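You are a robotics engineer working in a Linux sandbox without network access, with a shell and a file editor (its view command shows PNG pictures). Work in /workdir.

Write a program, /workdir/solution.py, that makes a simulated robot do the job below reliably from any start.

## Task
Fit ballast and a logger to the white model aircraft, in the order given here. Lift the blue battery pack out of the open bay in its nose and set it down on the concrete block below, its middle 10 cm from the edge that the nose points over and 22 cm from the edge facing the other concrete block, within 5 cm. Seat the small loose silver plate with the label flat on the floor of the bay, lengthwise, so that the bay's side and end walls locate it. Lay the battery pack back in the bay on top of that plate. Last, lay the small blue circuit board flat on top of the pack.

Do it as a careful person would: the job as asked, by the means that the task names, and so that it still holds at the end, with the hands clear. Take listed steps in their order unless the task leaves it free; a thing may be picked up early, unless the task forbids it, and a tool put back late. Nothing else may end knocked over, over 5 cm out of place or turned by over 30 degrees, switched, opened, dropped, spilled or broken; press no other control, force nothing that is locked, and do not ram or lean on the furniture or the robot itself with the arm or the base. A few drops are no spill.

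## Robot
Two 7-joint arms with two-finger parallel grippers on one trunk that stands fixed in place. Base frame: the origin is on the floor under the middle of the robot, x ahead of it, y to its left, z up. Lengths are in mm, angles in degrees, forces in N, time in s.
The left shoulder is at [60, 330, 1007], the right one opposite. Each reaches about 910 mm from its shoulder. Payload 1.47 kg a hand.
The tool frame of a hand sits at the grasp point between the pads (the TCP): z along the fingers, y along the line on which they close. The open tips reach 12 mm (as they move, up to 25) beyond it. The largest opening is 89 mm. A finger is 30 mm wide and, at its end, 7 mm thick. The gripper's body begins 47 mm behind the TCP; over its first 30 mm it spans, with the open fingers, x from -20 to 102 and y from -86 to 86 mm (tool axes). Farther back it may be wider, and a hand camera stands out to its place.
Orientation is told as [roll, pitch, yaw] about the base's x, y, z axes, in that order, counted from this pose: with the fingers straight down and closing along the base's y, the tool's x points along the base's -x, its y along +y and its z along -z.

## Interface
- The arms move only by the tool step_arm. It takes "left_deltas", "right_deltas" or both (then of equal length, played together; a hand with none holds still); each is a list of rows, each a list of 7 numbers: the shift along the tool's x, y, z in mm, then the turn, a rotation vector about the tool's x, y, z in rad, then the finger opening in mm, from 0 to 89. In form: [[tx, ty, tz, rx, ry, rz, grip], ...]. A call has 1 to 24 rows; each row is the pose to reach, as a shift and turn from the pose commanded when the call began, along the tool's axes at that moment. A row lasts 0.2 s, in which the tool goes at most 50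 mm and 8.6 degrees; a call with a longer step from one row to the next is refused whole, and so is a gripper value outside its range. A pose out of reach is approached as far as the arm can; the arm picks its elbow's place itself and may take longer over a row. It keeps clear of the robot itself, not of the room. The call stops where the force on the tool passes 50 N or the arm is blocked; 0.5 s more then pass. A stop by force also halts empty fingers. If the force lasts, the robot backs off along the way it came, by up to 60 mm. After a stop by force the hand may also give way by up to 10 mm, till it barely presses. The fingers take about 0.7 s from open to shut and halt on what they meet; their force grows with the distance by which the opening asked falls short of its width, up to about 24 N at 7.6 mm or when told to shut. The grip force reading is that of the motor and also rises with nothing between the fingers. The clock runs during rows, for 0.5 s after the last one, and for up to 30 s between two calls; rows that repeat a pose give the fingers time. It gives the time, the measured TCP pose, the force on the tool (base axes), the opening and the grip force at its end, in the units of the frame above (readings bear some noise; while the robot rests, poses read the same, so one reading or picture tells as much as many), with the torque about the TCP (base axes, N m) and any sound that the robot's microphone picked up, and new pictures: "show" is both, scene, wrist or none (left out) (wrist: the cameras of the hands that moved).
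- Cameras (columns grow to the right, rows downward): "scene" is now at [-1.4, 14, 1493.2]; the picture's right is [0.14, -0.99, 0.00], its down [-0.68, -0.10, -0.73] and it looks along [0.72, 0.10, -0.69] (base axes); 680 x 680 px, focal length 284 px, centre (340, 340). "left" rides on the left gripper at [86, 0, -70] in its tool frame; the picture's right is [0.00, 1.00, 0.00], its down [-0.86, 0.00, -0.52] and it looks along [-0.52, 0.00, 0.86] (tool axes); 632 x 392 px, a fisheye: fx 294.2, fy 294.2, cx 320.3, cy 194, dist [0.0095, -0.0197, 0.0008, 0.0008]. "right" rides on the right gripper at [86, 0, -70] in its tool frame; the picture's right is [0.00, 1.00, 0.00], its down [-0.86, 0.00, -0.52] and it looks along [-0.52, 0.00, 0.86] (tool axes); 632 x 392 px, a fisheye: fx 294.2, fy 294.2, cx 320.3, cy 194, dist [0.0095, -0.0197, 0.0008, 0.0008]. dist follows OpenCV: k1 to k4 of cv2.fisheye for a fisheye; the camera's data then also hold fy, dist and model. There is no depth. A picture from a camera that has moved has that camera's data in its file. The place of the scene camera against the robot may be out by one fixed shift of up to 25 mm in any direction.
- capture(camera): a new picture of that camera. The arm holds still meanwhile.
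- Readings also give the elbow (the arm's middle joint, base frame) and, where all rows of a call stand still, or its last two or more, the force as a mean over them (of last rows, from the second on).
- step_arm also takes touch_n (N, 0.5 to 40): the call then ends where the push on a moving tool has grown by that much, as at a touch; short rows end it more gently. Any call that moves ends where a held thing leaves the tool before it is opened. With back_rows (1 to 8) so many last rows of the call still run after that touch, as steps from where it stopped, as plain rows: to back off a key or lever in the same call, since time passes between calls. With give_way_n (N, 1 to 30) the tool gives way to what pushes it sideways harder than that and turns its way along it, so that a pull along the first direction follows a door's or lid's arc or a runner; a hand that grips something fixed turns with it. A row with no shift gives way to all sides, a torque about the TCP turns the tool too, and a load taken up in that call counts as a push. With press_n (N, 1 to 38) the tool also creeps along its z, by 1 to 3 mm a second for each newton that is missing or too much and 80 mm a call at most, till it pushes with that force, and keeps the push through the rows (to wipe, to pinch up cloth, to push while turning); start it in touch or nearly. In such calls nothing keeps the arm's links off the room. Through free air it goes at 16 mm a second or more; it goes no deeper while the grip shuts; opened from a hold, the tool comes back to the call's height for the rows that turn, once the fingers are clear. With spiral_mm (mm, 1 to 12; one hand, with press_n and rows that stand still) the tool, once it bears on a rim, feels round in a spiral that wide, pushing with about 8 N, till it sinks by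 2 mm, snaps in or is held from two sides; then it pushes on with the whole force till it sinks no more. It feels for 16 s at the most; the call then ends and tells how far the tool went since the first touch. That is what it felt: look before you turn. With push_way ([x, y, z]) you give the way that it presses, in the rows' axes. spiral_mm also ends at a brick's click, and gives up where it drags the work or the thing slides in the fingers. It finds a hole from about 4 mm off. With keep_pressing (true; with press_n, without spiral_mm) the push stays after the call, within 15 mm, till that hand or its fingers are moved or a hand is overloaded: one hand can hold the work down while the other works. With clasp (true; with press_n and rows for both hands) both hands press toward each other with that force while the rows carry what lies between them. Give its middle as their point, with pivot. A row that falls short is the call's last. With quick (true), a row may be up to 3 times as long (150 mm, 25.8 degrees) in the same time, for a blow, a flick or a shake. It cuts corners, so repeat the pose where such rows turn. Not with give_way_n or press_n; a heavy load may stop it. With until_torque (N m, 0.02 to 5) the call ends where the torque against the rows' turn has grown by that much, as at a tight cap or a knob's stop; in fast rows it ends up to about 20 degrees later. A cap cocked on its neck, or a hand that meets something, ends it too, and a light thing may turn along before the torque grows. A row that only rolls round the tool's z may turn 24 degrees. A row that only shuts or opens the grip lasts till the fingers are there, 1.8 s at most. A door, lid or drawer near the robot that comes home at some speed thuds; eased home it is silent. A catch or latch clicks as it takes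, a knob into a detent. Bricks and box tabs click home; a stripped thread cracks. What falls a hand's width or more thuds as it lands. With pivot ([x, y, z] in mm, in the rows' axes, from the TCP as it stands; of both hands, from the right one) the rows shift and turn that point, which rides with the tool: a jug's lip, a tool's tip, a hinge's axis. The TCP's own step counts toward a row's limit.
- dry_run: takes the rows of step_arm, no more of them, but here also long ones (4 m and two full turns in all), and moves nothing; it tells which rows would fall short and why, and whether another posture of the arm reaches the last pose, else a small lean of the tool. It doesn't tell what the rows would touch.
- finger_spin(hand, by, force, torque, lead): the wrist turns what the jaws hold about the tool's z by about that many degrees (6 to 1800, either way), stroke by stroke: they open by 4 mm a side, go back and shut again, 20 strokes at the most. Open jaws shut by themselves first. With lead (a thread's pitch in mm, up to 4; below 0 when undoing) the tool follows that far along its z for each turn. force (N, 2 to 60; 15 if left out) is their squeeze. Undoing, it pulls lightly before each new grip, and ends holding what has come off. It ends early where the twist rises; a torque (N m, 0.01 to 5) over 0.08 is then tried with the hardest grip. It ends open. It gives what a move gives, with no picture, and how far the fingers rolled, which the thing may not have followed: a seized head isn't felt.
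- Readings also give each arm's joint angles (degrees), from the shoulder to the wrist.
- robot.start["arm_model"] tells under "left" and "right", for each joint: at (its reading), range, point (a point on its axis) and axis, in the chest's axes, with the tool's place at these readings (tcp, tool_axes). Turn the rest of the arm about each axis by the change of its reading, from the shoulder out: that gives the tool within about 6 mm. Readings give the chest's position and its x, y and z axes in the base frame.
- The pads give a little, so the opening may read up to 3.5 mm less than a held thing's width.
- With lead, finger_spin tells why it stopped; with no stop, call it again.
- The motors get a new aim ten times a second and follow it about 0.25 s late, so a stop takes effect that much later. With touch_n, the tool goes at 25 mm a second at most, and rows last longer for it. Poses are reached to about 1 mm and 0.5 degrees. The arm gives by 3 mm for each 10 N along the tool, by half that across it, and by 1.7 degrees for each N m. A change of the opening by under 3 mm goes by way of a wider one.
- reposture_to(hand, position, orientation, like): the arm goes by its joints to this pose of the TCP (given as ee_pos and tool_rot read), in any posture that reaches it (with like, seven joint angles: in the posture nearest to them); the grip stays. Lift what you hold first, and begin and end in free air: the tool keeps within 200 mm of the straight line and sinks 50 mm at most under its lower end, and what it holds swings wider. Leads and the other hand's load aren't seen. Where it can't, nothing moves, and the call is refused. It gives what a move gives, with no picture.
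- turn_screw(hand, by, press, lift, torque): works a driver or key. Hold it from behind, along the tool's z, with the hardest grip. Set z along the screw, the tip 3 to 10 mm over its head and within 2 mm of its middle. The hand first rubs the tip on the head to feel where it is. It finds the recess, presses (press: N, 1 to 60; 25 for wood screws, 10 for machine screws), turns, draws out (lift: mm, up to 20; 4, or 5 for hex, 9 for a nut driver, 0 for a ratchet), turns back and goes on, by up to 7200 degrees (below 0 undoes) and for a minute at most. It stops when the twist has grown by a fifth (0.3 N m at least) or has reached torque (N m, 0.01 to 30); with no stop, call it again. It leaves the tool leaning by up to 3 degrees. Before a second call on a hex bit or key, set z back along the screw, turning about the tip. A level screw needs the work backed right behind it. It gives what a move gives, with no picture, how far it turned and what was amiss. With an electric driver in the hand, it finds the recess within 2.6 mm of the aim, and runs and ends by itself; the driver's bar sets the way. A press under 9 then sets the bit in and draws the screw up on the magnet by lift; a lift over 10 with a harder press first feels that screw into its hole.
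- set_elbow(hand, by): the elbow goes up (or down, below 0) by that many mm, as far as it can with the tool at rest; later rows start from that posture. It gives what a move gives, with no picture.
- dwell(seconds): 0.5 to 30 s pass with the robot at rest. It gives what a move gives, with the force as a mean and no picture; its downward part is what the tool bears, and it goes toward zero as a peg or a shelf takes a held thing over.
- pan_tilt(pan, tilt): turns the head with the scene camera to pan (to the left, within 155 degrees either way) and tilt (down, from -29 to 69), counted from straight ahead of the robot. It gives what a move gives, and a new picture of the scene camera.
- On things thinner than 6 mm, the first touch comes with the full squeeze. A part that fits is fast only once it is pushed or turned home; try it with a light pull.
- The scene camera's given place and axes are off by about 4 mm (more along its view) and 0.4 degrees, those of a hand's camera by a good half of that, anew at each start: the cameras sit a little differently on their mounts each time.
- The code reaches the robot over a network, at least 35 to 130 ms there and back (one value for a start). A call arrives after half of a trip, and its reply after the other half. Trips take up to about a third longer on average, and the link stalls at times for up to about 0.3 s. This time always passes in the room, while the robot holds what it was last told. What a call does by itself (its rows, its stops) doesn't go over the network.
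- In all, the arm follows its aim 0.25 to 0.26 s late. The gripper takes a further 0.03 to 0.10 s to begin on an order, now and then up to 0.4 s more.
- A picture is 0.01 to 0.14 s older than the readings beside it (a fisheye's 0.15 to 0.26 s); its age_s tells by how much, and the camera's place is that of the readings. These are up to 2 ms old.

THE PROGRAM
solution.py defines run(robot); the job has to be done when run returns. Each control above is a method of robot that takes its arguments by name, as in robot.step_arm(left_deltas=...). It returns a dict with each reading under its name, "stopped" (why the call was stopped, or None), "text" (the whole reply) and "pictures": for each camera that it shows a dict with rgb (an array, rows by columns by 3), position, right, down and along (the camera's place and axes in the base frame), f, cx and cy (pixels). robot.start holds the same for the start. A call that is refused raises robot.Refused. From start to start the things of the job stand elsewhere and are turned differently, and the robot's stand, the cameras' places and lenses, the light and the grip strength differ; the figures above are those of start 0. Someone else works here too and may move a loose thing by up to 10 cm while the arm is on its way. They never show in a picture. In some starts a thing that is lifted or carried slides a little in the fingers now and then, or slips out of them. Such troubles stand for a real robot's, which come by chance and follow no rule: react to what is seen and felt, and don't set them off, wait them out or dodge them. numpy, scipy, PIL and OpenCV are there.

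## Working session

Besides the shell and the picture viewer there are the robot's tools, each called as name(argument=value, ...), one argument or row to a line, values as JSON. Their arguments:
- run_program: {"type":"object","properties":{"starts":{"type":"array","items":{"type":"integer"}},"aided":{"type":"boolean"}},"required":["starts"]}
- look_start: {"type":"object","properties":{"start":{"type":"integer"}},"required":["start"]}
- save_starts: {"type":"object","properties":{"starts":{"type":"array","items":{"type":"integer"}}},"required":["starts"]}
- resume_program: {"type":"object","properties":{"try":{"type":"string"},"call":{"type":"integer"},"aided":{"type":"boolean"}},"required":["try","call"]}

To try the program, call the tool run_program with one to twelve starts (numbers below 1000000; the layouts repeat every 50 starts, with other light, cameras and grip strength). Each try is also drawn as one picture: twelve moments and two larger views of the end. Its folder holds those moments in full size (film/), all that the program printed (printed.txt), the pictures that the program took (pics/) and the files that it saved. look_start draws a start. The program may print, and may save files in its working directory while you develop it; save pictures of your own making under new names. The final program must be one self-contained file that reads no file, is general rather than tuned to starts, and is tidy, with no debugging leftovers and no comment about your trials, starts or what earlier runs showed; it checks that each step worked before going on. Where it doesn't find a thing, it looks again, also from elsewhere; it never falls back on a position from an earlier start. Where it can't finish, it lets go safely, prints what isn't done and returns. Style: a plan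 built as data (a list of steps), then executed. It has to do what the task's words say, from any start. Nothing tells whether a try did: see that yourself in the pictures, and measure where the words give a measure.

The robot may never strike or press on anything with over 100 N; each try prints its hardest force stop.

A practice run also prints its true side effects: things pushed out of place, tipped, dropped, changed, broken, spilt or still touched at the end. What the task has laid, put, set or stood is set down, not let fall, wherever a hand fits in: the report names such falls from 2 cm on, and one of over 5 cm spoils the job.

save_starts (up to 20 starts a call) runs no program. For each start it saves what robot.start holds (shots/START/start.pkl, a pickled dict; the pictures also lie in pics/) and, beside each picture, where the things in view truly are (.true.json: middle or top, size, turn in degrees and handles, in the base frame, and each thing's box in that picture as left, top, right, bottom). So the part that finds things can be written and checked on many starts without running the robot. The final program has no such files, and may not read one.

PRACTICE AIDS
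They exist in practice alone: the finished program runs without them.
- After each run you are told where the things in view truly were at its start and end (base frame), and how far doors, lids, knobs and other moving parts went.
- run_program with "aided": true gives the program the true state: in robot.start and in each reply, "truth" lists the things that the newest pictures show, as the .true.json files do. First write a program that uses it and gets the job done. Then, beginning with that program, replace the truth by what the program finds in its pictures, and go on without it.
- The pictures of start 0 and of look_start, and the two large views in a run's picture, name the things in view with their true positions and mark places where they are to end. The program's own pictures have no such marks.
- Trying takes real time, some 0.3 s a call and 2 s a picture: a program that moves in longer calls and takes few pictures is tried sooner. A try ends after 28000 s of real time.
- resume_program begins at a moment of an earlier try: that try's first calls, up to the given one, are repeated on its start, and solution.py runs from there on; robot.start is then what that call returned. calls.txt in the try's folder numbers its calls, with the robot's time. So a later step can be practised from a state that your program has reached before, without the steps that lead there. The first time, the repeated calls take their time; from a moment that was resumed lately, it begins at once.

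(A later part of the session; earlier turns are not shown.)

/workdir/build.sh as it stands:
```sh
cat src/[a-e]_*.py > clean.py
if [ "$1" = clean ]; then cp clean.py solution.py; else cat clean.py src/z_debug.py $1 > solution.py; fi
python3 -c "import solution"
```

```bash
cd /workdir; cat src/a_geometry.py src/b_models.py src/d_arm.py
```

```text
"""Fit ballast and a logger to the model aircraft.

The left arm does the work. Its elbow is swung inward, so that the forearm passes under the
nose, and it travels between bay and block through a free shaft beside the fuselage. Every
thing is located by the hand camera right before it is gripped, again in the fingers before
it is set down, and once more after it has been let go.

Lengths are in mm and angles in degrees. Poses are 4 x 4 matrices in the base frame.
A thing's frame lies in the middle of its underside, with x along its length.
"""
from dataclasses import dataclass
from itertools import product

import cv2
import numpy as np
from numpy.linalg import inv, norm
from scipy.ndimage import map_coordinates
from scipy.optimize import least_squares
from scipy.spatial.transform import Rotation


class Setback(Exception):
    """An attempt went wrong; the step may be tried again."""


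class GiveUp(Exception):
    """The job cannot go on."""


# ---------------------------------------------------------------- geometry

def pose(x=0, y=0, z=0, roll=0, pitch=0, yaw=0):
    matrix = np.eye(4)
    if roll or pitch or yaw:
        matrix[:3, :3] = Rotation.from_euler("xyz", [roll, pitch, yaw], degrees=True).as_matrix()
    matrix[:3, 3] = x, y, z
    return matrix


FINGERS_DOWN = pose(pitch=180)


def apply(frame, points):
    return np.asarray(points, float) @ frame[:3, :3].T + frame[:3, 3]


def unit(vectors):
    return vectors / norm(vectors, axis=-1, keepdims=True)


def raised(frame, by):
    return pose(z=by) @ frame


def heading(frame):
    return np.degrees(np.arctan2(frame[1, 0], frame[0, 0]))


def tilt(frame):
    return np.degrees(np.arccos(np.clip(frame[2, 2], -1, 1)))


def wrap(angle, period=360):
    return (angle + period / 2) % period - period / 2


def difference(start, end):
    """Shift and rotation vector from one pose to another, in the axes of the first."""
    step = inv(start) @ end
    return step[:3, 3], Rotation.from_matrix(step[:3, :3]).as_rotvec()


def advance(start, shift, turn):
    step = pose(*shift)
    step[:3, :3] = Rotation.from_rotvec(turn).as_matrix()
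    return start @ step


def waypoints(stops, step, turn_step):
    """Poses along straight moves from the first stop through the others, at least one for each."""
    path = []
    for start, end in zip(stops, stops[1:]):
        shift, turn = difference(start, end)
        count = int(max(norm(shift) / step, np.degrees(norm(turn)) / turn_step)) + 1
        path += [advance(start, shift * part, turn * part) for part in np.arange(1, count + 1) / count]
    return path


def corners(*spans):
    return np.array(list(product(*spans)), float)


def box_distance(points, half):
    """Distance of points from a box round the origin; zero inside it."""
    return norm(np.maximum(np.abs(points) - half, 0), axis=-1)


# ---------------------------------------------------------------- what things look like

def edge(start, end, outward, channel, sign, spacing=2.5):
    """Samples of a straight edge. Going outward, the channel rises (1), falls (-1) or either (0)."""
    start, end = np.array(start, float), np.array(end, float)
    count = max(2, int(norm(end - start) / spacing))
    return [(point, unit(end - start), outward, channel, sign)
            for point in np.linspace(start, end, count)]


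def outline(x0, x1, y0, y1, z, channel, sign):
    return (edge((x0, y0 + 2, z), (x0, y1 - 2, z), (-1, 0, 0), channel, sign, 1.5)
            + edge((x1, y0 + 2, z), (x1, y1 - 2, z), (1, 0, 0), channel, sign, 1.5)
            + edge((x0 + 2, y0, z), (x1 - 2, y0, z), (0, -1, 0), channel, sign)
            + edge((x0 + 2, y1, z), (x1 - 2, y1, z), (0, 1, 0), channel, sign))


def pattern(half_x, half_y, *patches):
    """A template at 1 px per mm, painted from (x0, x1, y0, y1, value) patches."""
    y, x = np.mgrid[-half_y:half_y + 1, -half_x:half_x + 1]
    image = np.zeros(x.shape, np.float32)
    for x0, x1, y0, y1, value in patches:
        image[(x >= x0) & (x <= x1) & (y >= y0) & (y <= y1)] = value
    image = cv2.GaussianBlur(image, (0, 0), 1)
    return (image - image.mean()) / image.std()


@dataclass(frozen=True, eq=False)
class Thing:
    name: str
    size: tuple             # length, width, height
    face: float             # height of the face that the camera looks for
    channel: str            # the channel in which that face shows its pattern
    pattern: np.ndarray
    edges: list
    tips: float             # how far above its underside the finger tips take it, if they can


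PACK = Thing(
    "battery pack", (70, 30, 22), 22.3, "blue",
    pattern(35, 14, (-35, 35, -15, 15, 1), (-24, 29, -10, 10, 0), (-35, -27, -7, 7, -1.2)),
    outline(-24.8, 29.6, -10.75, 10.75, 22.3, "tint", 1),
    tips=6.5)
PLATE = Thing(
    "plate", (60, 30, 4), 4, "grey",
    pattern(11, 4, (-10, -7, -2, 2, -0.8), (-3, 9, -2, 1, -1)),
    outline(-30, 30, -15, 15, 4, "grey", 0) + outline(-12, 12, -4.9, 4.9, 4, "grey", 0),
    tips=-8)
BOARD = Thing(
    "circuit board", (60, 40, 9), 1.6, "blue",
    pattern(35, 25, (-30, 30, -20, 20, 1), (-8, 8, -8, 8, 0), (-30, -20, -5, 5, 0),
            (-12, 28, -20, -14, 0), (13, 26, 1, 15, 0.6)),
    edge((-27, 20, 1.6), (27, 20, 1.6), (0, 1, 0), "tint", -1)
    + edge((-28, -20, 1.6), (-19, -20, 1.6), (0, -1, 0), "tint", -1, 1)
    + edge((30, -9, 1.6), (30, 18, 1.6), (1, 0, 0), "tint", -1)
    + edge((-30, 9, 1.6), (-30, 18, 1.6), (-1, 0, 0), "tint", -1, 1.5)
    + edge((-30, -18, 1.6), (-30, -9, 1.6), (-1, 0, 0), "tint", -1, 1.5),
    tips=-3)

BAY_SIZE = (77, 35, 8.7)

# What the arm has to keep off: the frame and half size of boxes, in the frame of the bay's floor
# (x toward the nose).
OBSTACLES = {
    "propeller": (pose(147, 0, -17), (10, 98, 28)),
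    "fuselage": (pose(-220, 0, -15), (380, 33, 36)),
    "wing": (pose(-258, 0, 0), (123, 900, 22)),
    "shaker": (pose(-243, -61, -280, yaw=47), (130, 133, 164)),
    "blower": (pose(-343, 270, -404, yaw=13), (70, 70, 45)),
}
SHAFT = (-30, 160)          # where the hand passes the fuselage, well in over the block

WIDE_OPEN = 89
FINGER_WIDTH = 32
FINGER_THICKNESS = 7.5


def tip_length(opening):
    """How far the tips reach beyond the TCP; the fingers swing on links 55 mm long."""
    return np.sqrt(55 ** 2 - (opening / 2 - 9) ** 2) - 30


def finger_edges(opening):
    """The outline of the wide open fingers as the hand camera sees it, in the tool frame."""
    edges = []
    for side in (1, -1):
        pad = side * opening / 2
        back = pad + side * 7.1
        edges += edge((16, pad + side * 2.8, 10.5), (16, pad + side * 5.6, 10.5), (0, 0, 1), "dark", -1, 0.5)
        edges += edge((10, pad, 11), (-10, pad, 11), (0, 0, 1), "dark", -1, 2)
        edges += edge((-13.6, pad, 6), (-13.6, pad, -20), (-1, 0, 0), "dark", -1, 2)
        edges += edge((16, back, 9), (16, back, 1), (0, side, 0), "dark", -1, 1.3)
    return edges


def hand_boxes(opening):
    """Corners of boxes round the parts of the hand that its camera sees, in the tool frame."""
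    tip, pad = tip_length(opening), opening / 2
    boxes = [corners((-20, 40), (-60, 60), (-60, -45))]
    for side in (1, -1):
        boxes.append(corners((-16, 17), (side * pad, side * (pad + 11)), (tip - 45, tip)))
        boxes.append(corners((-16, 20), (side * (pad + 3), side * (pad + 45)), (-60, tip - 32)))
    return boxes


# ---------------------------------------------------------------- the arm

STRAIGHT_ELBOW = 27         # the elbow's angle at full reach


class Arm:
    """One arm: its readings, its moves, its hand camera and a model that foresees its posture."""

    def __init__(self, robot, side):
        self.robot, self.side, self.reading = robot, side, robot.start
        model, chest = robot.start["arm_model"][side], np.array(robot.start["chest position"])
        self.model_joints, self.limits = np.array(model["at"]), np.array(model["range"])
        self.model_points, self.model_axes = model["point"] + chest, unit(np.array(model["axis"]))
        self.limits[3, 0] = STRAIGHT_ELBOW
        self.model_tool = self.aim = self.tool
        self.opening = WIDE_OPEN
        self.loaded = False
        camera = np.eye(4)
        camera[:3] = np.transpose([robot.start["pictures"][side][key]
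                                   for key in ("right", "down", "along", "position")])
        self.mount = advance(pose(), *difference(self.tool, camera))
        self.open_pictures = [robot.start["pictures"][side]]

    @property
    def tool(self):
        return pose(*self.reading[self.side + "_ee_pos"], *self.reading[self.side + "_tool_rot"]) @ FINGERS_DOWN

    @property
    def joints(self):
        return np.array(self.reading[self.side + "_joint angles"], float)

    @property
    def width(self):
        return self.reading[self.side + "_grip_width"]

    # ---- model

    def chain(self, joints):
        """The tool's pose, and a point on each joint's axis and that axis."""
        turns = Rotation.from_rotvec(self.model_axes * np.radians(joints - self.model_joints)[:, None])
        frame, points, axes = np.eye(4), [], []
        for turn, point, axis in zip(turns.as_matrix(), self.model_points, self.model_axes):
            points.append(apply(frame, point))
            axes.append(frame[:3, :3] @ axis)
            step = pose(*(point - turn @ point))
            step[:3, :3] = turn
            frame = frame @ step
        return frame @ self.model_tool, np.array(points), np.array(axes)

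    def solve(self, joints, target):
        """The joints that the least motion brings to the target, or None if it is out of reach."""
        for _ in range(20):
            tool, points, axes = self.chain(joints)
            shift, turn = difference(tool, target)
            miss = np.r_[tool[:3, :3] @ shift / 300, tool[:3, :3] @ turn]
            if norm(miss) < 0.002:
                return joints
            jacobian = np.vstack([np.cross(axes, tool[:3, 3] - points).T / 300, axes.T])
            change = jacobian.T @ np.linalg.solve(jacobian @ jacobian.T + 1e-4 * np.eye(6), miss)
            joints = joints + np.degrees(change) * min(1, 0.3 / np.abs(change).max())
        return None

    def spheres(self, joints):
        """Centres and radii of spheres that cover the arm from the elbow to the knuckles."""
        tool, points, axes = self.chain(joints)
        elbow, wrist = points[3], points[4]
        forearm = axes[4] * np.sign(axes[4] @ (elbow - wrist))
        hand = apply(tool, [(0, 0, -247), (0, 0, -95), (97, 0, -88), (45, 0, -130), (0, 55, -65), (0, -55, -65)])
        links = [(elbow, elbow + 60 * axes[3], 50),
                 (elbow + 60 * axes[3], wrist + 260 * forearm + 40 * axes[3], 48),
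                 (wrist + 260 * forearm, wrist + 110 * forearm, 45),
                 (wrist + 100 * forearm + 35 * axes[5], wrist + 60 * axes[5], 43),
                 (wrist, hand[0], 48), (hand[0], hand[1], 48), (hand[2], hand[3], 28), (hand[4], hand[5], 24)]
        return (np.vstack([np.linspace(start, end, 5) for start, end, _ in links]),
                np.repeat([radius for _, _, radius in links], 5))

    def joint_room(self, joints):
        """How far elbow and wrist are from their limits; the arm itself steers clear of the others."""
        return np.minimum(joints - self.limits[:, 0], self.limits[:, 1] - joints)[3:].min()

    def postures(self, stops):
        """Foresee the joints along straight moves through the stops; ends with None if out of reach."""
        joints = self.joints
        for tool in waypoints([self.aim, *stops], 50, 15):
            joints = self.solve(joints, tool)
            yield joints
            if joints is None:
                return

    # ---- moves

    def move(self, *stops, step=42, opening=None, wait=0, **options):
        """Go straight through the stops at step mm a row. Returns whether a touch ended the move."""
        self.opening = self.opening if opening is None else opening
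        stops = stops or [self.aim]
        path = waypoints([self.aim, *stops], step, 8) + [stops[-1]] * wait
        for first in range(0, len(path), 24):
            part = path[first:first + 24]
            rows = [[*np.concatenate(difference(self.aim, tool)).tolist(), float(self.opening)] for tool in part]
            self.reading = self.robot.step_arm(**{self.side + "_deltas": rows}, **options)
            trouble = self.reading["stopped"]
            if not trouble and norm((part[-1] - self.tool)[:3, 3]) > 20:
                trouble = "the arm fell short"
            # The next rows count from the commanded pose, which lies between the asked and the measured one.
            shift, turn = difference(self.tool, part[-1])
            self.aim = self.tool if trouble else advance(self.tool, shift / 2, turn / 2)
            if self.loaded and self.width < 1.5:
                self.loaded = False
                raise Setback("the load slipped out of the fingers")
            if trouble and "touch_n" in options and "as was asked" in trouble:
                return True
            if trouble:
                raise Setback(trouble)
        return False

    def feel(self, target, above, below):
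        """Come down slowly on the target. Returns how far above it something was touched, or None."""
        self.move(raised(target, above), step=12, wait=1)
        if self.move(raised(target, -below), step=1.5, touch_n=3):
            return self.tool[2, 3] - target[2, 3]
        return None

    def reposture(self, target, like):
        angles = Rotation.from_matrix((target @ FINGERS_DOWN)[:3, :3]).as_euler("xyz", degrees=True)
        self.reading = self.robot.reposture_to(hand=self.side, position=target[:3, 3].tolist(),
                                               orientation=angles.tolist(), like=list(like))
        self.aim = self.tool
        if self.reading["stopped"]:
            raise Setback(self.reading["stopped"])

    def lower_elbow(self, like):
        """The elbow creeps upward as the arm moves about; bring it back near the given posture."""
        wanted = self.solve(np.array(like, float), self.tool)
        if wanted is None:
            return
        excess = self.reading[self.side + "_elbow"][2] - self.chain(wanted)[1][3, 2]
        if excess > 70:
            self.reading = self.robot.set_elbow(hand=self.side, by=float(30 - excess))
            self.aim = self.tool

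    # ---- camera

    def look(self, held_boxes=()):
        """A picture taken once the arm is still. The hand and what it holds count as out of sight."""
        self.move(wait=1, show="wrist")
        picture = self.reading["pictures"][self.side]
        if self.opening == WIDE_OPEN:
            self.open_pictures.append(picture)
        hidden = [apply(self.tool, box) for box in (*hand_boxes(self.width), *held_boxes)]
        return View(picture, self.tool @ self.mount, hidden)

    def calibrate(self):
        """Find how the camera sits on the hand from where its pictures show the open fingers."""
        mean = dict(self.open_pictures[0], rgb=np.mean([each["rgb"] for each in self.open_pictures], axis=0))
        fingers, met = fit_edges(View(mean, self.mount), finger_edges(self.width), pose(),
                                 (3, 3, 3, 0.3, 0.3, 0.3), reaches=(8, 4, 2, 1))
        if met < 0.6:
            raise Setback("the fingers are not clear in the pictures")
        self.mount = inv(fingers) @ self.mount
```

```bash
cd /workdir; cat src/c_vision.py src/z_debug.py src/z_drop.py; cat p1.py lg.sh
```

```text
# ---------------------------------------------------------------- seeing

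CLEAR_EDGE = {"tint": 0.02, "grey": 0.02, "dark": 0.05}     # change per px of a distinct edge
LYING = (5, 5, 4, 0.2, 0.2, 8)      # how far a fit may stray in x, y, z, roll, pitch and yaw
ANYHOW = (6, 6, 15, 6, 6, 8)


class View:
    """A picture of a hand camera. Its channels hold brightness, blueness and what is in plain sight."""

    def __init__(self, picture, camera, hidden=()):
        self.picture, self.camera = picture, camera
        rgb = cv2.GaussianBlur(picture["rgb"].astype(np.float32), (0, 0), 0.7)
        grey = rgb.mean(axis=2)
        lit = (grey > 40) & (grey < 235)
        red, blue = rgb[..., 0], rgb[..., 2]
        red = red * np.median(blue[lit] / (red[lit] + 1))
        rows, columns = np.indices(grey.shape)
        sight = np.hypot(columns - picture["cx"], rows - picture["cy"]) < 0.48 * grey.shape[1]
        sight = sight.astype(np.float32)
        for box in hidden:
            cv2.fillConvexPoly(sight, cv2.convexHull(self.project(box).astype(np.int32)), 0)
        self.channels = {"grey": grey / 255, "dark": -np.minimum(grey, 170) / 255,
                         "blue": (blue - red) / (blue + red + 20), "tint": (blue - red) / 255,
                         "sight": sight}

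    def project(self, points):
        x, y, z = np.moveaxis(apply(inv(self.camera), points), -1, 0)
        lens = self.picture
        radius = np.hypot(x, y) + 1e-9
        angle = np.arctan2(radius, z)
        scale = angle * np.polyval([*lens["dist"][::-1], 1], np.minimum(angle, 1.5) ** 2) / radius
        return np.stack([lens["cx"] + lens["f"] * scale * x, lens["cy"] + lens["fy"] * scale * y], -1)

    def flat(self, frame, half, step=1):
        """The channels on the x-y plane of a frame: columns run along x and rows along y."""
        y, x = np.mgrid[-half:half + 1, -half:half + 1] * step
        pixels = self.project(apply(frame, np.stack([x, y, 0 * x], -1))).astype(np.float32)
        return {name: cv2.remap(self.channels[name], pixels, None, cv2.INTER_LINEAR)
                for name in ("grey", "blue", "sight")}


def fit_edges(view, edges, guess, freedom, reaches=(3, 1.5, 1)):
    """Move a model onto the edges in the picture. Returns its pose and the share of edges met."""
    points, tangents, outwards, channels, signs = (np.array(part) for part in zip(*edges))
    eye, focal = view.camera[:3, 3], view.picture["f"]
    change = np.zeros(6)
    for reach in reaches:
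        frame = guess @ pose(*change)
        probes = apply(frame, points[:, None] + outwards[:, None] * np.linspace(-reach, reach, 41)[:, None])
        pixels = view.project(probes)
        pitch = norm(pixels[:, 1] - pixels[:, 0], axis=1, keepdims=True)
        slopes = np.zeros(pixels.shape[:2])
        for name in set(channels):
            mine = channels == name
            values = map_coordinates(view.channels[name], pixels[mine].T[::-1], mode="nearest").T
            slopes[mine] = np.gradient(values, axis=1) / pitch[mine] / CLEAR_EDGE[name]
        slopes = np.where(signs[:, None] == 0, np.abs(slopes), slopes * signs[:, None])
        peaks = slopes.argmax(axis=1)
        weights = np.clip(slopes.max(axis=1), 0, 1) * (peaks > 0) * (peaks < 40)
        weights *= map_coordinates(view.channels["sight"], pixels[:, 20].T[::-1], order=0)
        rays = probes[np.arange(len(peaks)), peaks] - eye
        normals = unit(np.cross(rays, tangents @ frame[:3, :3].T))
        normals *= focal / norm(rays, axis=1, keepdims=True)

        def misses(values):
            return ((apply(guess @ pose(*values), points) - eye) * normals).sum(axis=1)

        def residuals(values):
            miss = misses(values) / 0.5
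            return np.r_[weights * np.sign(miss) * np.sqrt(np.log1p(miss ** 2)), values / freedom]

        change = least_squares(residuals, change, x_scale=freedom, max_nfev=25).x
    met = (np.abs(misses(change)) < 1) & (weights > 0.4)
    return guess @ pose(*change), met.mean()


def best_match(maps, score_of, frame, radius, turns, step=1):
    """Turn flat maps about their middle and return the pose and value of the best score."""
    size = len(maps["grey"])
    half = size // 2
    outside = np.hypot(*(np.indices((size, size)) - half)) * step > radius
    best, best_score = frame, -np.inf
    for turn in turns:
        warp = cv2.getRotationMatrix2D((half, half), float(turn), 1)
        scores = score_of({name: cv2.warpAffine(image, warp, (size, size)) for name, image in maps.items()})
        scores[outside] = -1
        _, score, _, (column, row) = cv2.minMaxLoc(scores)
        if score > best_score:
            best = frame @ pose(yaw=turn) @ pose((column - half) * step, (row - half) * step)
            best_score = score
    return best, best_score


def correlation(image, template, noise):
    size = template.shape[::-1]
    variance = cv2.blur(image * image, size) - cv2.blur(image, size) ** 2
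    return cv2.filter2D(image, -1, template / template.size) / np.sqrt(np.abs(variance) + noise ** 2)


def rectangle_score(maps, length, width):
    """How much of a rectangle's outline shows as an edge, whether in brightness or in hue."""
    total = 0
    for axis, across, along in ((1, length, width), (0, width, length)):
        short, long = ((1, 7), (1, along - 3)) if axis else ((7, 1), (along - 3, 1))
        grey, blue = (cv2.blur(np.gradient(maps[name], axis=axis), short) for name in ("grey", "blue"))
        sides = cv2.blur(np.minimum(np.hypot(grey / 0.025, blue / 0.02), 1), long)
        total = total + np.roll(sides, across // 2, axis) + np.roll(sides, -across // 2, axis)
    return total / 4


def likeness(thing, maps):
    """For each place in the maps, how much it looks like the thing: about 1 at best."""
    length, width, _ = thing.size
    in_sight = cv2.blur(maps["sight"], (length + 1, width + 1))
    if thing.channel == "blue":
        return correlation(maps["blue"], thing.pattern, 0.05) * in_sight
    # Bare metal mirrors the room, so only its label, its outline and its lack of colour count.
    coloured = cv2.blur((np.abs(maps["blue"]) > 0.2).astype(np.float32), (length - 3, width - 3))
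    label = correlation(maps["grey"], thing.pattern, 0.015)
    return (0.5 * label + 0.5 * rectangle_score(maps, length, width) - 2 * coloured) * in_sight


def find(view, thing, guess, radius, turns=range(0, 360, 6), freedom=LYING):
    """The pose of a thing within a radius of the guess, or None if it isn't seen there."""
    face = pose(z=thing.face)
    maps = view.flat(guess @ face, int(radius) + 48)
    match, score = best_match(maps, lambda turned: likeness(thing, turned), guess @ face, radius, turns)
    if score < 0.55:
        return None
    found, met = fit_edges(view, thing.edges, match @ inv(face), freedom)
    return found if score + met > 1.3 else None


def find_from_afar(view, thing):
    """A blue thing at an unknown height: each blue blob is tried at the distance its size tells."""
    blue = cv2.morphologyEx((view.channels["blue"] > 0.13).astype(np.uint8), cv2.MORPH_CLOSE, np.ones((5, 5)))
    lens = view.picture
    for contour in cv2.findContours(blue, cv2.RETR_EXTERNAL, cv2.CHAIN_APPROX_SIMPLE)[0]:
        (column, row), sides, _ = cv2.minAreaRect(contour)
        if max(sides) < 20:
            continue
        x, y = (column - lens["cx"]) / lens["f"], (row - lens["cy"]) / lens["fy"]
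        angle = np.hypot(x, y)
        ray = np.array([x * np.sinc(angle / np.pi), y * np.sinc(angle / np.pi), np.cos(angle)])
        for scale in (1, 0.9, 1.1):
            face = pose(*apply(view.camera, ray * scale * thing.size[0] * lens["f"] / max(sides)))
            found = find(view, thing, raised(face, -thing.face), 20, freedom=(30, 30, 60, 0.2, 0.2, 8))
            if found is not None:
                return found
    return None


def find_block(view, level):
    """The frame of the block's near corner, or None; level lies on its top and heads like the nose.

    The frame's x axis points out over the edge under the nose and its y axis toward the other
    block, so the top lies where both are negative.
    """
    def corner_score(maps):
        shade = np.log(maps["grey"] + 0.05) - 4 * maps["blue"]
        in_sight = cv2.erode(maps["sight"], np.ones((5, 5))) * (np.abs(maps["blue"]) < 0.15)
        fall_y, fall_x = (np.clip(-slope / 0.05, -1, 1) * in_sight for slope in np.gradient(shade))
        nose_edge = cv2.blur(fall_x, (1, 100), anchor=(0, 99))
        side_edge = cv2.blur(fall_y, (100, 1), anchor=(99, 0))
        return np.minimum(nose_edge, side_edge) / 2 + (nose_edge + side_edge) / 4

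    corner, score = best_match(view.flat(level, 175, 3), corner_score, level, 220, range(-40, 41, 2), 3)
    return corner if score > 0.6 else None



# ======== development wrapper
import pickle as _pk, sys as _sys, io as _io, builtins as _bi, traceback as _tb
_LOG=[];_TXT=[];_S={'truth':{},'t':0,'n':0}
def _p(*a): _TXT.append(f"{_S['t']:6.1f} "+' '.join(str(x) for x in a))
def print(*a):
    _p('##',*a)
    if not str(a[0]).startswith('Done'): _bi.print(_S['t'],*a)
def _sh(m): return None if m is None else [round(float(x),1) for x in np.r_[m[:3,3],Rotation.from_matrix(m[:3,:3]).as_euler('xyz',degrees=True)]]
class _Rob:
    def __init__(s,r): s._r=r;s.start=r.start;s.Refused=r.Refused
    def __getattr__(s,n):
        f=getattr(s._r,n)
        def g(**k):
            r=f(**k);_S['t']=r.get('time',_S['t']);_S['n']+=1
            if r.get('pictures'): _S['truth']={t['name']:t for t in r.get('truth',[])}
            h='right' if 'right_deltas' in k or k.get('hand')=='right' else 'left'
            if h+'_ee_pos' in r:
                _p('   .',_S['n'],h[0],r[h+'_ee_pos'],r[h+'_tool_rot'],'w',r[h+'_grip_width'],r[h+'_grip_force'],'F',r[h+'_contact_force'],[int(x) for x in r[h+'_joint angles']],'T' if 'touch_n' in k else '','PIC' if r.get('pictures') else '',(r['stopped'] or '')[:150].replace('the force on the tool changed by as much as was asked','touch').split('; the commanded')[0],*[l for l in r['text'].split('\n') if 'sound' in l or 'heard' in l or 'microphone' in l])
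            return r
        return g
_find,_best,_fit,_fb=find,best_match,fit_edges,find_block
def best_match(*a,**k):
    r=_best(*a,**k);_S['score']=round(r[1],2);return r
def fit_edges(view,edges,*a,**k):
    r=_fit(view,edges,*a,**k);_S['met']=round(r[1],2)
    if edges[0][3]=='dark': _p('calib',_sh(r[0]),_S['met'])
    return r
def find_block(v,l):
    r=_fb(v,l);_p('block',_sh(r),_S['score'],None if r is None else _sh(r@pose(-100,-220)));return r
def find(view,thing,guess,radius,*a,**k):
    _S['met']=None
    r=_find(view,thing,guess,radius,*a,**k)
    t=_S['truth'].get('shim' if 'plate' in thing.name else thing.name)
    who=_sys._getframe(1).f_code.co_name
    if who=='spot': who=_sys._getframe(2).f_code.co_name.replace('<genexpr>','locate')+str(int(radius))
    c=None if r is None else _sh(r@pose(z=thing.size[2]/2))
    _p('find',who,'v',getattr(view,'id',None),thing.name,c,'s',_S['score'],'m',_S['met'],*(('true',t['centre'],t['yaw'],t['tilt']) if t else ()),*(('ERR',np.round(np.array(c[:3])-t['centre'],1)) if t and c else ()))
    if hasattr(view,'id'): _LOG[view.id]['finds'].append((who,thing.name,guess,radius,a,k,r))
    return r
_look=Arm.look
def _lk(s,*a,**k):
    v=_look(s,*a,**k);v.id=len(_LOG)
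    p=dict(v.picture);p['rgb']=cv2.imencode('.png',p['rgb'])[1]
    _LOG.append(dict(picture=p,camera=v.camera,tool=s.tool,width=s.width,held=a,load=s.loaded or None,truth=_S['truth'],t=_S['t'],finds=[]));return v
Arm.look=_lk
_cg=Job.choose_grip
def _cgw(s,*a,**k):
    g=_cg(s,*a,**k);_p(g[0],[n for n,v in globals().items() if v is g[1]]);return g
Job.choose_grip=_cgw
_feel=Arm.feel
def _fw(s,t,a,b):
    r=_feel(s,t,a,b);_p('feel',_sys._getframe(1).f_code.co_name,_sh(t),'err',None if r is None else round(r,1),'xy',np.round((s.tool-t)[:2,3],1).tolist());return r
Arm.feel=_fw
_run=run
def run(robot):
    try: _run(_Rob(robot))
    except Exception: print(_tb.format_exc())
    open('log.txt','w').write('\n'.join(_TXT)+'\n');_pk.dump(_LOG,open('views.pkl','wb'))

# ---- development only: let go on purpose in transit, to practise the recovery
_mv=Arm.move; _D={'n':0,'done':set()}
_sd=Job.set_down
def _sdw(s):
    _D['key']=(s.held.name,id(s.bound_for)); return _sd(s)
Job.set_down=_sdw
def _mvw(s,*stops,**k):
    if s.loaded and len(stops)>3 and abs(stops[0][2,3]-stops[-1][2,3])>200 and _D['key'] not in _D['done']:
        _D['done'].add(_D['key'])
        if 'rng' not in _D: _D['rng']=np.random.default_rng(int(abs(s.robot.start['left_ee_pos'][0]*1000+s.robot.start['left_ee_pos'][2]*10)))
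        if _D['rng'].random()<(0.35,0.6,0.5,1)[min(len(_D['done'])-1,3)]:
            path=waypoints([s.aim,*stops],42,8); n=int(_D['rng'].integers(2,min(len(path)-2,21)))
            rows=[[*np.concatenate(difference(s.aim,t)).tolist(),0. if i<n else min(89,s.width+12)] for i,t in enumerate(path[:n+3])]
            s.reading=s.robot.step_arm(left_deltas=rows); s.aim=s.tool
            print('DROP',_D['key'][0],np.round(path[n][:3,3]))
            return _mv(s,wait=6)
    return _mv(s,*stops,**k)
Arm.move=_mvw
import sys
def sub(f,a,b):
    s=open('src/'+f).read()
    assert s.count(a)==1,(f,a,s.count(a))
    open('src/'+f,'w').write(s.replace(a,b))
# lg.sh folder t0 t1
awk -v a=$2 -v b=$3 '$1>=a && $1<=b' runs/$1/log.txt | grep -v "find_from_afar.*None s" | sed -E 's/ \[(-?[0-9]+, ){6}-?[0-9]+\]//; s/, /,/g; s/ +/ /g' | cut -c1-200
```

```bash
cd /workdir; ls runs | tail -26; for s in 14 26; do echo == $s; cat runs/010_start$s/printed.txt | head -30; done; cat vw.py; cat mock.py
```

```text
008_start22
008_start6
009_start10
009_start12
009_start15
009_start2
009_start20
009_start25
009_start3
009_start4
009_start5
009_start7
009_start8
009_start9
010_start11
010_start13
010_start14
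010_start17
010_start18
010_start19
010_start21
010_start23
010_start26
010_start27
010_start28
010_start29
== 14
179.4 DROP circuit board [ 598.  -75. 1059.]
182.2 Setback: the load slipped out of the fingers
== 26
41.7 DROP battery pack [527. -75. 695.]
44.0 Setback: the load slipped out of the fingers
95.9 Setback: a finger came down on something beside the plate
108.9 Setback: a finger came down on something beside the plate
121.9 Setback: a finger came down on something beside the plate
134.8 Setback: a finger came down on something beside the plate
147.8 Setback: a finger came down on something beside the plate
160.9 Setback: a finger came down on something beside the plate
174.0 Setback: a finger came down on something beside the plate
188.2 Setback: a finger came down on something beside the plate
201.1 Setback: a finger came down on something beside the plate
214.1 Setback: a finger came down on something beside the plate
220.8 Not done: seat the plate on the floor of the bay; lay the battery pack on the plate; lay the circuit board on the pack; get the hand clear
import pickle,sys,cv2,numpy as np
# vw.py out cols scale run:idx ...
out,cols,sc=sys.argv[1],int(sys.argv[2]),float(sys.argv[3]); ims=[];crop=None
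for a in sys.argv[4:]:
    if ':' not in a: crop=[int(x) for x in a.split(',')];continue
    r,i=a.split(':');V=pickle.load(open(f'runs/{r}/views.pkl','rb'))
    for k in i.split(','):
        im=cv2.imdecode(V[int(k)]['picture']['rgb'],1)[...,::-1]
        if crop: im=im[crop[1]:crop[3],crop[0]:crop[2]]
        im=cv2.resize(im,None,fx=sc,fy=sc,interpolation=cv2.INTER_CUBIC);cv2.putText(im,f'{r}:{k}',(4,14),0,0.5,(0,0,255),1);ims.append(im)
while len(ims)%cols: ims.append(ims[0]*0)
cv2.imwrite('v/'+out,np.vstack([np.hstack(ims[i:i+cols]) for i in range(0,len(ims),cols)]))
"""Offline kinematic mock: planner coverage without vision or physics."""
import sys,time,collections,numpy as np, clean as C, tt
from clean import *
WHY=collections.Counter(); LOG=[]
class World: pass
W=World()
def freesolve(a,j,t):
    for _ in range(60):
        tool,points,axes=a.chain(j)
        s,tu=difference(tool,t); miss=np.r_[tool[:3,:3]@s/300,tool[:3,:3]@tu]
        if norm(miss)<0.0005: return j
        J=np.vstack([np.cross(axes,tool[:3,3]-points).T/300,axes.T])
        c=J.T@np.linalg.solve(J@J.T+1e-4*np.eye(6),miss); j=j+np.degrees(c)*min(1,.1/abs(c).max())
    LOG.append('  !! out of reach'); return j
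class Rob:
    class Refused(Exception): pass
    def __init__(s,st):
        s.start=tt.start(st); s.a=Arm(s,'left'); s.T=s.a.tool; s.j=s.a.joints; s.w=89; s.held=None; s.calls=0
    def rd(s):
        r=dict(s.start); r['left_ee_pos']=s.T[:3,3].tolist(); r['left_tool_rot']=Rotation.from_matrix((s.T@FINGERS_DOWN)[:3,:3]).as_euler('xyz',degrees=True).tolist()
        r['left_joint angles']=s.j.tolist(); r['left_grip_width']=s.w; r['stopped']=None; r['left_elbow']=s.a.chain(s.j)[1][3]; return r
    def step_arm(s,left_deltas=None,right_deltas=None,**k):
        s.calls+=1
        if right_deltas:
            r=s.rd(); r['right_ee_pos']=RIGHT_REST[:3,3].tolist(); return r
        T0=s.T
        for row in left_deltas:
            s.T=advance(T0,row[:3],row[3:6]); s.j=freesolve(s.a,s.j,s.T)
            W.j4=min(W.j4,s.j[3])
            if BAY in W.job.seen: W.cl=min(W.cl,_cl(W.job,s.j))
        if s.held: W.at[s.held[0]]=s.T@s.held[1]
        g=left_deltas[-1][6]
        if g==0 and not s.held:
            s.w=0
            for th,f in W.at.items():
                L=inv(s.T)@f
                if th is W.target and norm(L[:2,3])<20 and abs(L[2,3])<40 and W.open: s.held=(th,L); s.w=th.size[1] if abs(L[1,1])>.7 else th.size[0]
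        elif g>0:
            if s.held:
                th=s.held[0]; f=levelled(W.at[th]); z=f[2,3]
                f[2,3]=min((550,572,994,998,1020) if th is not PLATE else (550,572,994),key=lambda h:abs(h-z)); W.at[th]=f
            s.held=None; s.w=g
        W.open=g>0
        return s.rd()
    def set_elbow(s,hand,by):
        k=freesolve(s.a,np.array(ELBOW_INWARD,float),s.T); s.j=freesolve(s.a,s.j+(k-s.j)*by/(by-30),s.T); return s.rd()
    def reposture_to(s,hand,position,orientation,like):
        s.T=pose(*position,*orientation)@FINGERS_DOWN; s.j=freesolve(s.a,np.array(like,float),s.T); return s.rd()
class V: channels={'sight':np.zeros(1)}
C.Arm.look=lambda s,*a,**k:V()
C.Arm.calibrate=lambda s:None
def feel(s,t,a,b,*x,**k):
    s.move(t); return 0 if b else None
C.Arm.feel=feel
def fnd(view,th,guess,radius,*a,**k):
    f=W.at[th]
    return f.copy() if norm((f-guess)[:2,3])<=radius and abs((f-guess)[2,3])<15 else None
C.find=fnd
C.find_from_afar=lambda v,th:W.at[th].copy()
C.find_block=lambda v,l:W.block.copy()
def nc(s,v):
    y,x=np.mgrid[-GRID[0]:GRID[0]+1,-GRID[0]:GRID[0]+1]*GRID[1]
    P=np.stack([x,y,0*x],-1)
    ply=(y+198+(x+240)*.68<0)&(y+262+(x+240)*.68>0)&(x<-10)&(x>-330)
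    s.clutter=ply|(box_distance(apply(inv(W.bolt),P),(16,3,1))==0)
C.Job.note_clutter=nc
_cl=C.Job.leeway
_cv=C.Job.can_visit
def cv(s,*t,**k):
    r=_cv(s,*t,**k)
    if not r and VERB>1:
        why='swing'
        stops=[x for leg in zip((s.arm.aim,*t),t) for x in s.route(*leg)]; j=s.arm.joints
        for T in waypoints([s.arm.aim,*stops],50,15):
            j=freesolve(s.arm,j,T); c,rad=s.arm.spheres(j)
            d={n:(box_distance(apply(inv(s.bay@f),c),h)-rad) for n,(f,h) in OBSTACLES.items()}
            n=min(d,key=lambda n:d[n].min())
            if d[n].min()<LEEWAY or s.arm.joint_room(j)<LEEWAY: why=f'{n} {d[n].min():.0f} link {d[n].argmin()/5} at {np.round(T[:3,3])} sw {s.swing(T):.0f} {np.round(j)}'; break
        LOG.append(f'     no {len(t)} {why}')
    return r
C.Job.can_visit=cv
_cg=C.Job.choose_grip
def cg(s,th,*a,**k):
    W.target=th;t=time.process_time()
    try: g=_cg(s,th,*a,**k)
    finally: W.cpu=max(W.cpu,time.process_time()-t)
    q=g[0]; LOG.append(f"{th.name[:2]}({q.turn},{q.lean},{q.shift},{q.gap})>"+''.join(n[:6] for n,v in vars(C).items() if v is g[1])); return g
C.Job.choose_grip=cg
C.print=lambda *a: None if a[0].startswith('Done') else LOG.append('['+' '.join(map(str,a))[:50]+']')
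_in=C.Job.__init__
def ini(s,r): _in(s,r); W.job=s
C.Job.__init__=ini
def free(th,f):
    L=inv(W.block)@f; P=apply(L,underside(th))
    if (P[:,:2]>-5).any() or (P[:,1]+190+(P[:,0]+240)*.68<0).any(): return False
    if box_distance(apply(inv(W.bolt),P),(16,3,9)).min()<6: return False
    return all(box_distance(apply(inv(g)@W.block,P),np.divide(o.size,2)).min()>6 for o,g in W.at.items() if o is not th)
_hv=C.Job.hover
def hv(s,th,*a,**k):
    if W.shove is th and W.at[th][2,3]<560:
        W.shove=None
        for _ in range(100):
            an=W.rng.uniform(0,6.28);d=W.rng.uniform(50,100); f=pose(d*np.cos(an),d*np.sin(an))@W.at[th]
            if free(th,f): W.at[th]=f; LOG.append(f'shove{np.round((inv(W.block)@f)[:2,3])}'); break
    return _hv(s,th,*a,**k)
C.Job.hover=hv
def go(st,seed=0):
    T=tt.truth(st); LOG.clear(); W.rng=np.random.default_rng(st+1000*seed)
    b=T['aircraft battery bay']['top']; W.block=pose(b[0]-13,b[1]-46,550,yaw=134)@pose(100,220)
    W.bolt=pose(-97,-159,yaw=-25)
    W.at={PACK:pose(*b,yaw=146)}
    for n,th in(('shim',PLATE),('circuit board',BOARD)): W.at[th]=pose(*T[n]['centre'][:2],550,yaw=T[n]['yaw'])
    W.j4=W.cl=999;W.cpu=0;W.target=None;W.open=True;W.shove=(PLATE,PACK,BOARD)[seed%3] if seed else None
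    r=Rob(st); C.run(r)
    print('FAIL' if any('Not done' in l for l in LOG) else 'ok  ',st,seed,[int(x) for x in b[:2]],f'j4 {W.j4:.0f} cl {W.cl:.0f} cpu {W.cpu:.1f}',('\n' if VERB>1 else ' ').join(LOG if VERB>1 else list(dict.fromkeys(LOG))),flush=True)
VERB=1
if __name__=='__main__':
    VERB=int(sys.argv[1])
    for seed in eval(sys.argv[3]) if len(sys.argv)>3 else [0]:
        for st in eval(sys.argv[2]): go(st,seed)
```

```bash
cd /workdir; sh lg.sh 010_start14 200 400 | grep -v " \. " | tail -40
```

```text
 207.5 find check_hold v 24 circuit board [659.6,78.5,1039.4,0.0,-0.4,145.1] s 0.57 m 0.98 true [660.0,79.0,1034.0] 145.0 180 ERR [-0.4 -0.5 5.4]
 210.3 feel set_down [659.5,77.6,1044.0,-179.8,-5.5,-34.4] err 6.1 xy [-0.3,-1.2]
 212.8 feel set_down [658.7,76.3,1044.0,-179.8,-5.5,-34.4] err 6.2 xy [0.1,-0.6]
 215.2 feel set_down [660.4,78.8,1044.0,-179.8,-5.5,-34.4] err 5.9 xy [0.3,0.3]
 219.5 find locate15 v 25 circuit board [661.9,77.7,1030.4,-0.0,0.1,-34.8] s 0.56 m 1.0 true [662.0,78.0,1025.0] 145.0 180 ERR [-0.1 -0.3 5.4]
 219.5 ## Done: lay the circuit board on the pack
 221.6 ## Done: get the hand clear
```

```bash
cd /workdir; python3 vw.py out.png 2 1.2 010_start14:22,23,24,25
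```

```text
(no output)
```

View /workdir/v/out.png

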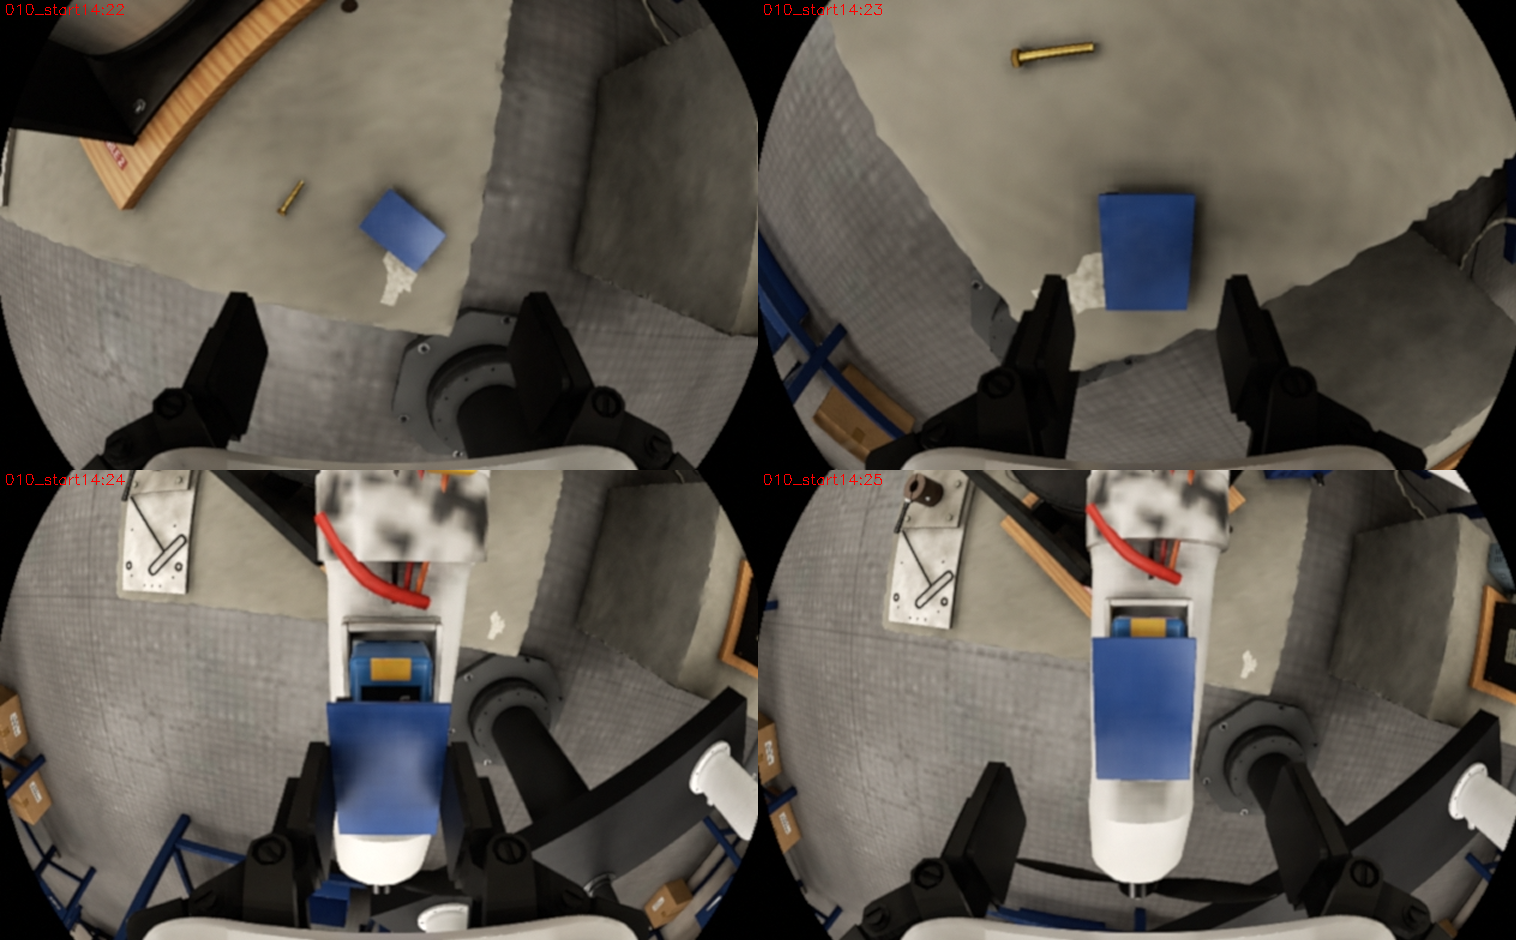

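```bash
cd /workdir; rm src/z_drop.py; sh build.sh; cp -r src src_v3; for d in runs/009* runs/010*; do echo -n "$(basename $d): "; grep -E " feel " $d/log.txt | awk '{for(i=1;i<=NF;i++) if($i=="err") printf "%s:%s ", substr($3,1,4), $(i+1)}'; echo; done | cut -c1-190
```

```text
009_start10: pick:-2.8 set_:4.4 pick:-1.5 set_:-1.8 pick:None set_:-0.2 feel:-2.4 pick:None set_:-0.6 pick:0.1 set_:-2.0 
009_start12: pick:-1.1 set_:4.0 pick:-0.8 set_:-1.3 pick:None set_:-0.7 feel:-0.2 pick:None set_:0.4 pick:-0.1 set_:-0.7 
009_start15: pick:1.0 set_:3.8 pick:0.1 pick:-0.3 set_:-1.5 pick:None set_:3.0 feel:1.5 pick:None set_:1.3 pick:0.3 set_:-0.4 
009_start2: pick:0.5 
009_start20: pick:0.5 set_:3.2 pick:-0.4 set_:-1.7 pick:None set_:2.6 feel:1.1 pick:None set_:1.0 pick:-0.1 set_:-0.5 
009_start25: pick:-2.2 set_:4.0 pick:-1.8 set_:-1.4 pick:None set_:-0.0 feel:-1.5 pick:None set_:-0.2 pick:0.0 set_:-2.0 
009_start3: pick:-0.0 set_:3.2 pick:-0.3 set_:-1.8 pick:None set_:2.2 feel:0.7 pick:None set_:0.5 pick:-0.0 set_:-0.4 
009_start4: pick:-0.5 set_:3.5 pick:-0.5 set_:-1.5 pick:None set_:2.2 feel:0.1 pick:None set_:0.6 pick:-0.1 set_:-0.9 
009_start5: pick:-0.5 set_:2.9 pick:-0.7 pick:0.1 set_:-1.9 pick:None set_:1.8 feel:-0.0 pick:None set_:0.7 pick:-0.3 set_:-1.8 
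009_start7: pick:-0.9 set_:4.4 pick:-0.9 
009_start8: pick:-1.7 set_:3.9 pick:-1.0 set_:-1.9 pick:None set_:-1.3 feel:-0.9 pick:None set_:-0.5 pick:0.1 set_:-1.2 
009_start9: pick:-0.5 set_:3.1 pick:-1.1 set_:-1.4 pick:None set_:1.5 feel:0.0 pick:None set_:0.6 pick:-0.0 set_:-0.5 
010_start11: pick:-2.2 set_:4.4 pick:-1.4 set_:-2.1 pick:None set_:0.1 feel:-1.6 pick:None set_:-0.6 pick:0.1 pick:-0.1 set_:-2.3 
010_start13: pick:-0.7 pick:None set_:3.4 pick:-0.6 set_:-1.9 pick:None set_:-0.3 pick:-0.9 feel:-0.3 pick:None 
010_start14: pick:-0.1 set_:2.9 pick:-0.6 set_:-1.2 pick:None set_:2.3 feel:0.2 pick:None set_:0.4 pick:-0.2 pick:None set_:6.1 set_:6.2 set_:5.9 
010_start17: pick:0.1 pick:None set_:2.6 pick:-0.0 set_:-1.5 pick:None pick:-0.3 set_:-1.3 pick:None set_:1.2 feel:0.6 pick:None set_:0.8 pick:0.2 pick:0.3 set_:-0.7 
010_start18: pick:-0.8 
010_start19: pick:-1.0 pick:-1.1 set_:3.5 pick:-1.2 set_:-2.1 pick:None pick:0.2 set_:-0.2 pick:None set_:-0.5 feel:-0.6 pick:None pick:None set_:0.2 pick:0.1 pick:0.0 set_:3.3 
010_start21: pick:-1.6 set_:3.9 pick:-1.2 set_:-1.8 pick:None pick:0.0 set_:-0.1 pick:None set_:-1.3 feel:-1.3 pick:None set_:-0.1 pick:0.2 pick:-0.1 set_:-1.8 
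010_start23: pick:-0.7 pick:None pick:None set_:0.0 pick:2.8 set_:-1.7 pick:None 
010_start26: pick:-1.4 pick:None set_:-1.8 pick:3.0 pick:3.2 pick:3.1 pick:3.0 pick:3.1 pick:3.2 pick:3.1 pick:3.2 pick:3.1 pick:3.2 
010_start27: pick:-0.3 pick:None set_:4.0 pick:-0.3 set_:-2.0 pick:None 
010_start28: pick:-1.1 set_:2.6 pick:-1.0 set_:-1.8 pick:None set_:1.0 feel:-0.4 pick:None set_:0.6 pick:-0.1 pick:0.1 set_:-1.8 
010_start29: pick:0.2 set_:3.7 pick:-0.3 set_:-2.0 pick:None 
```

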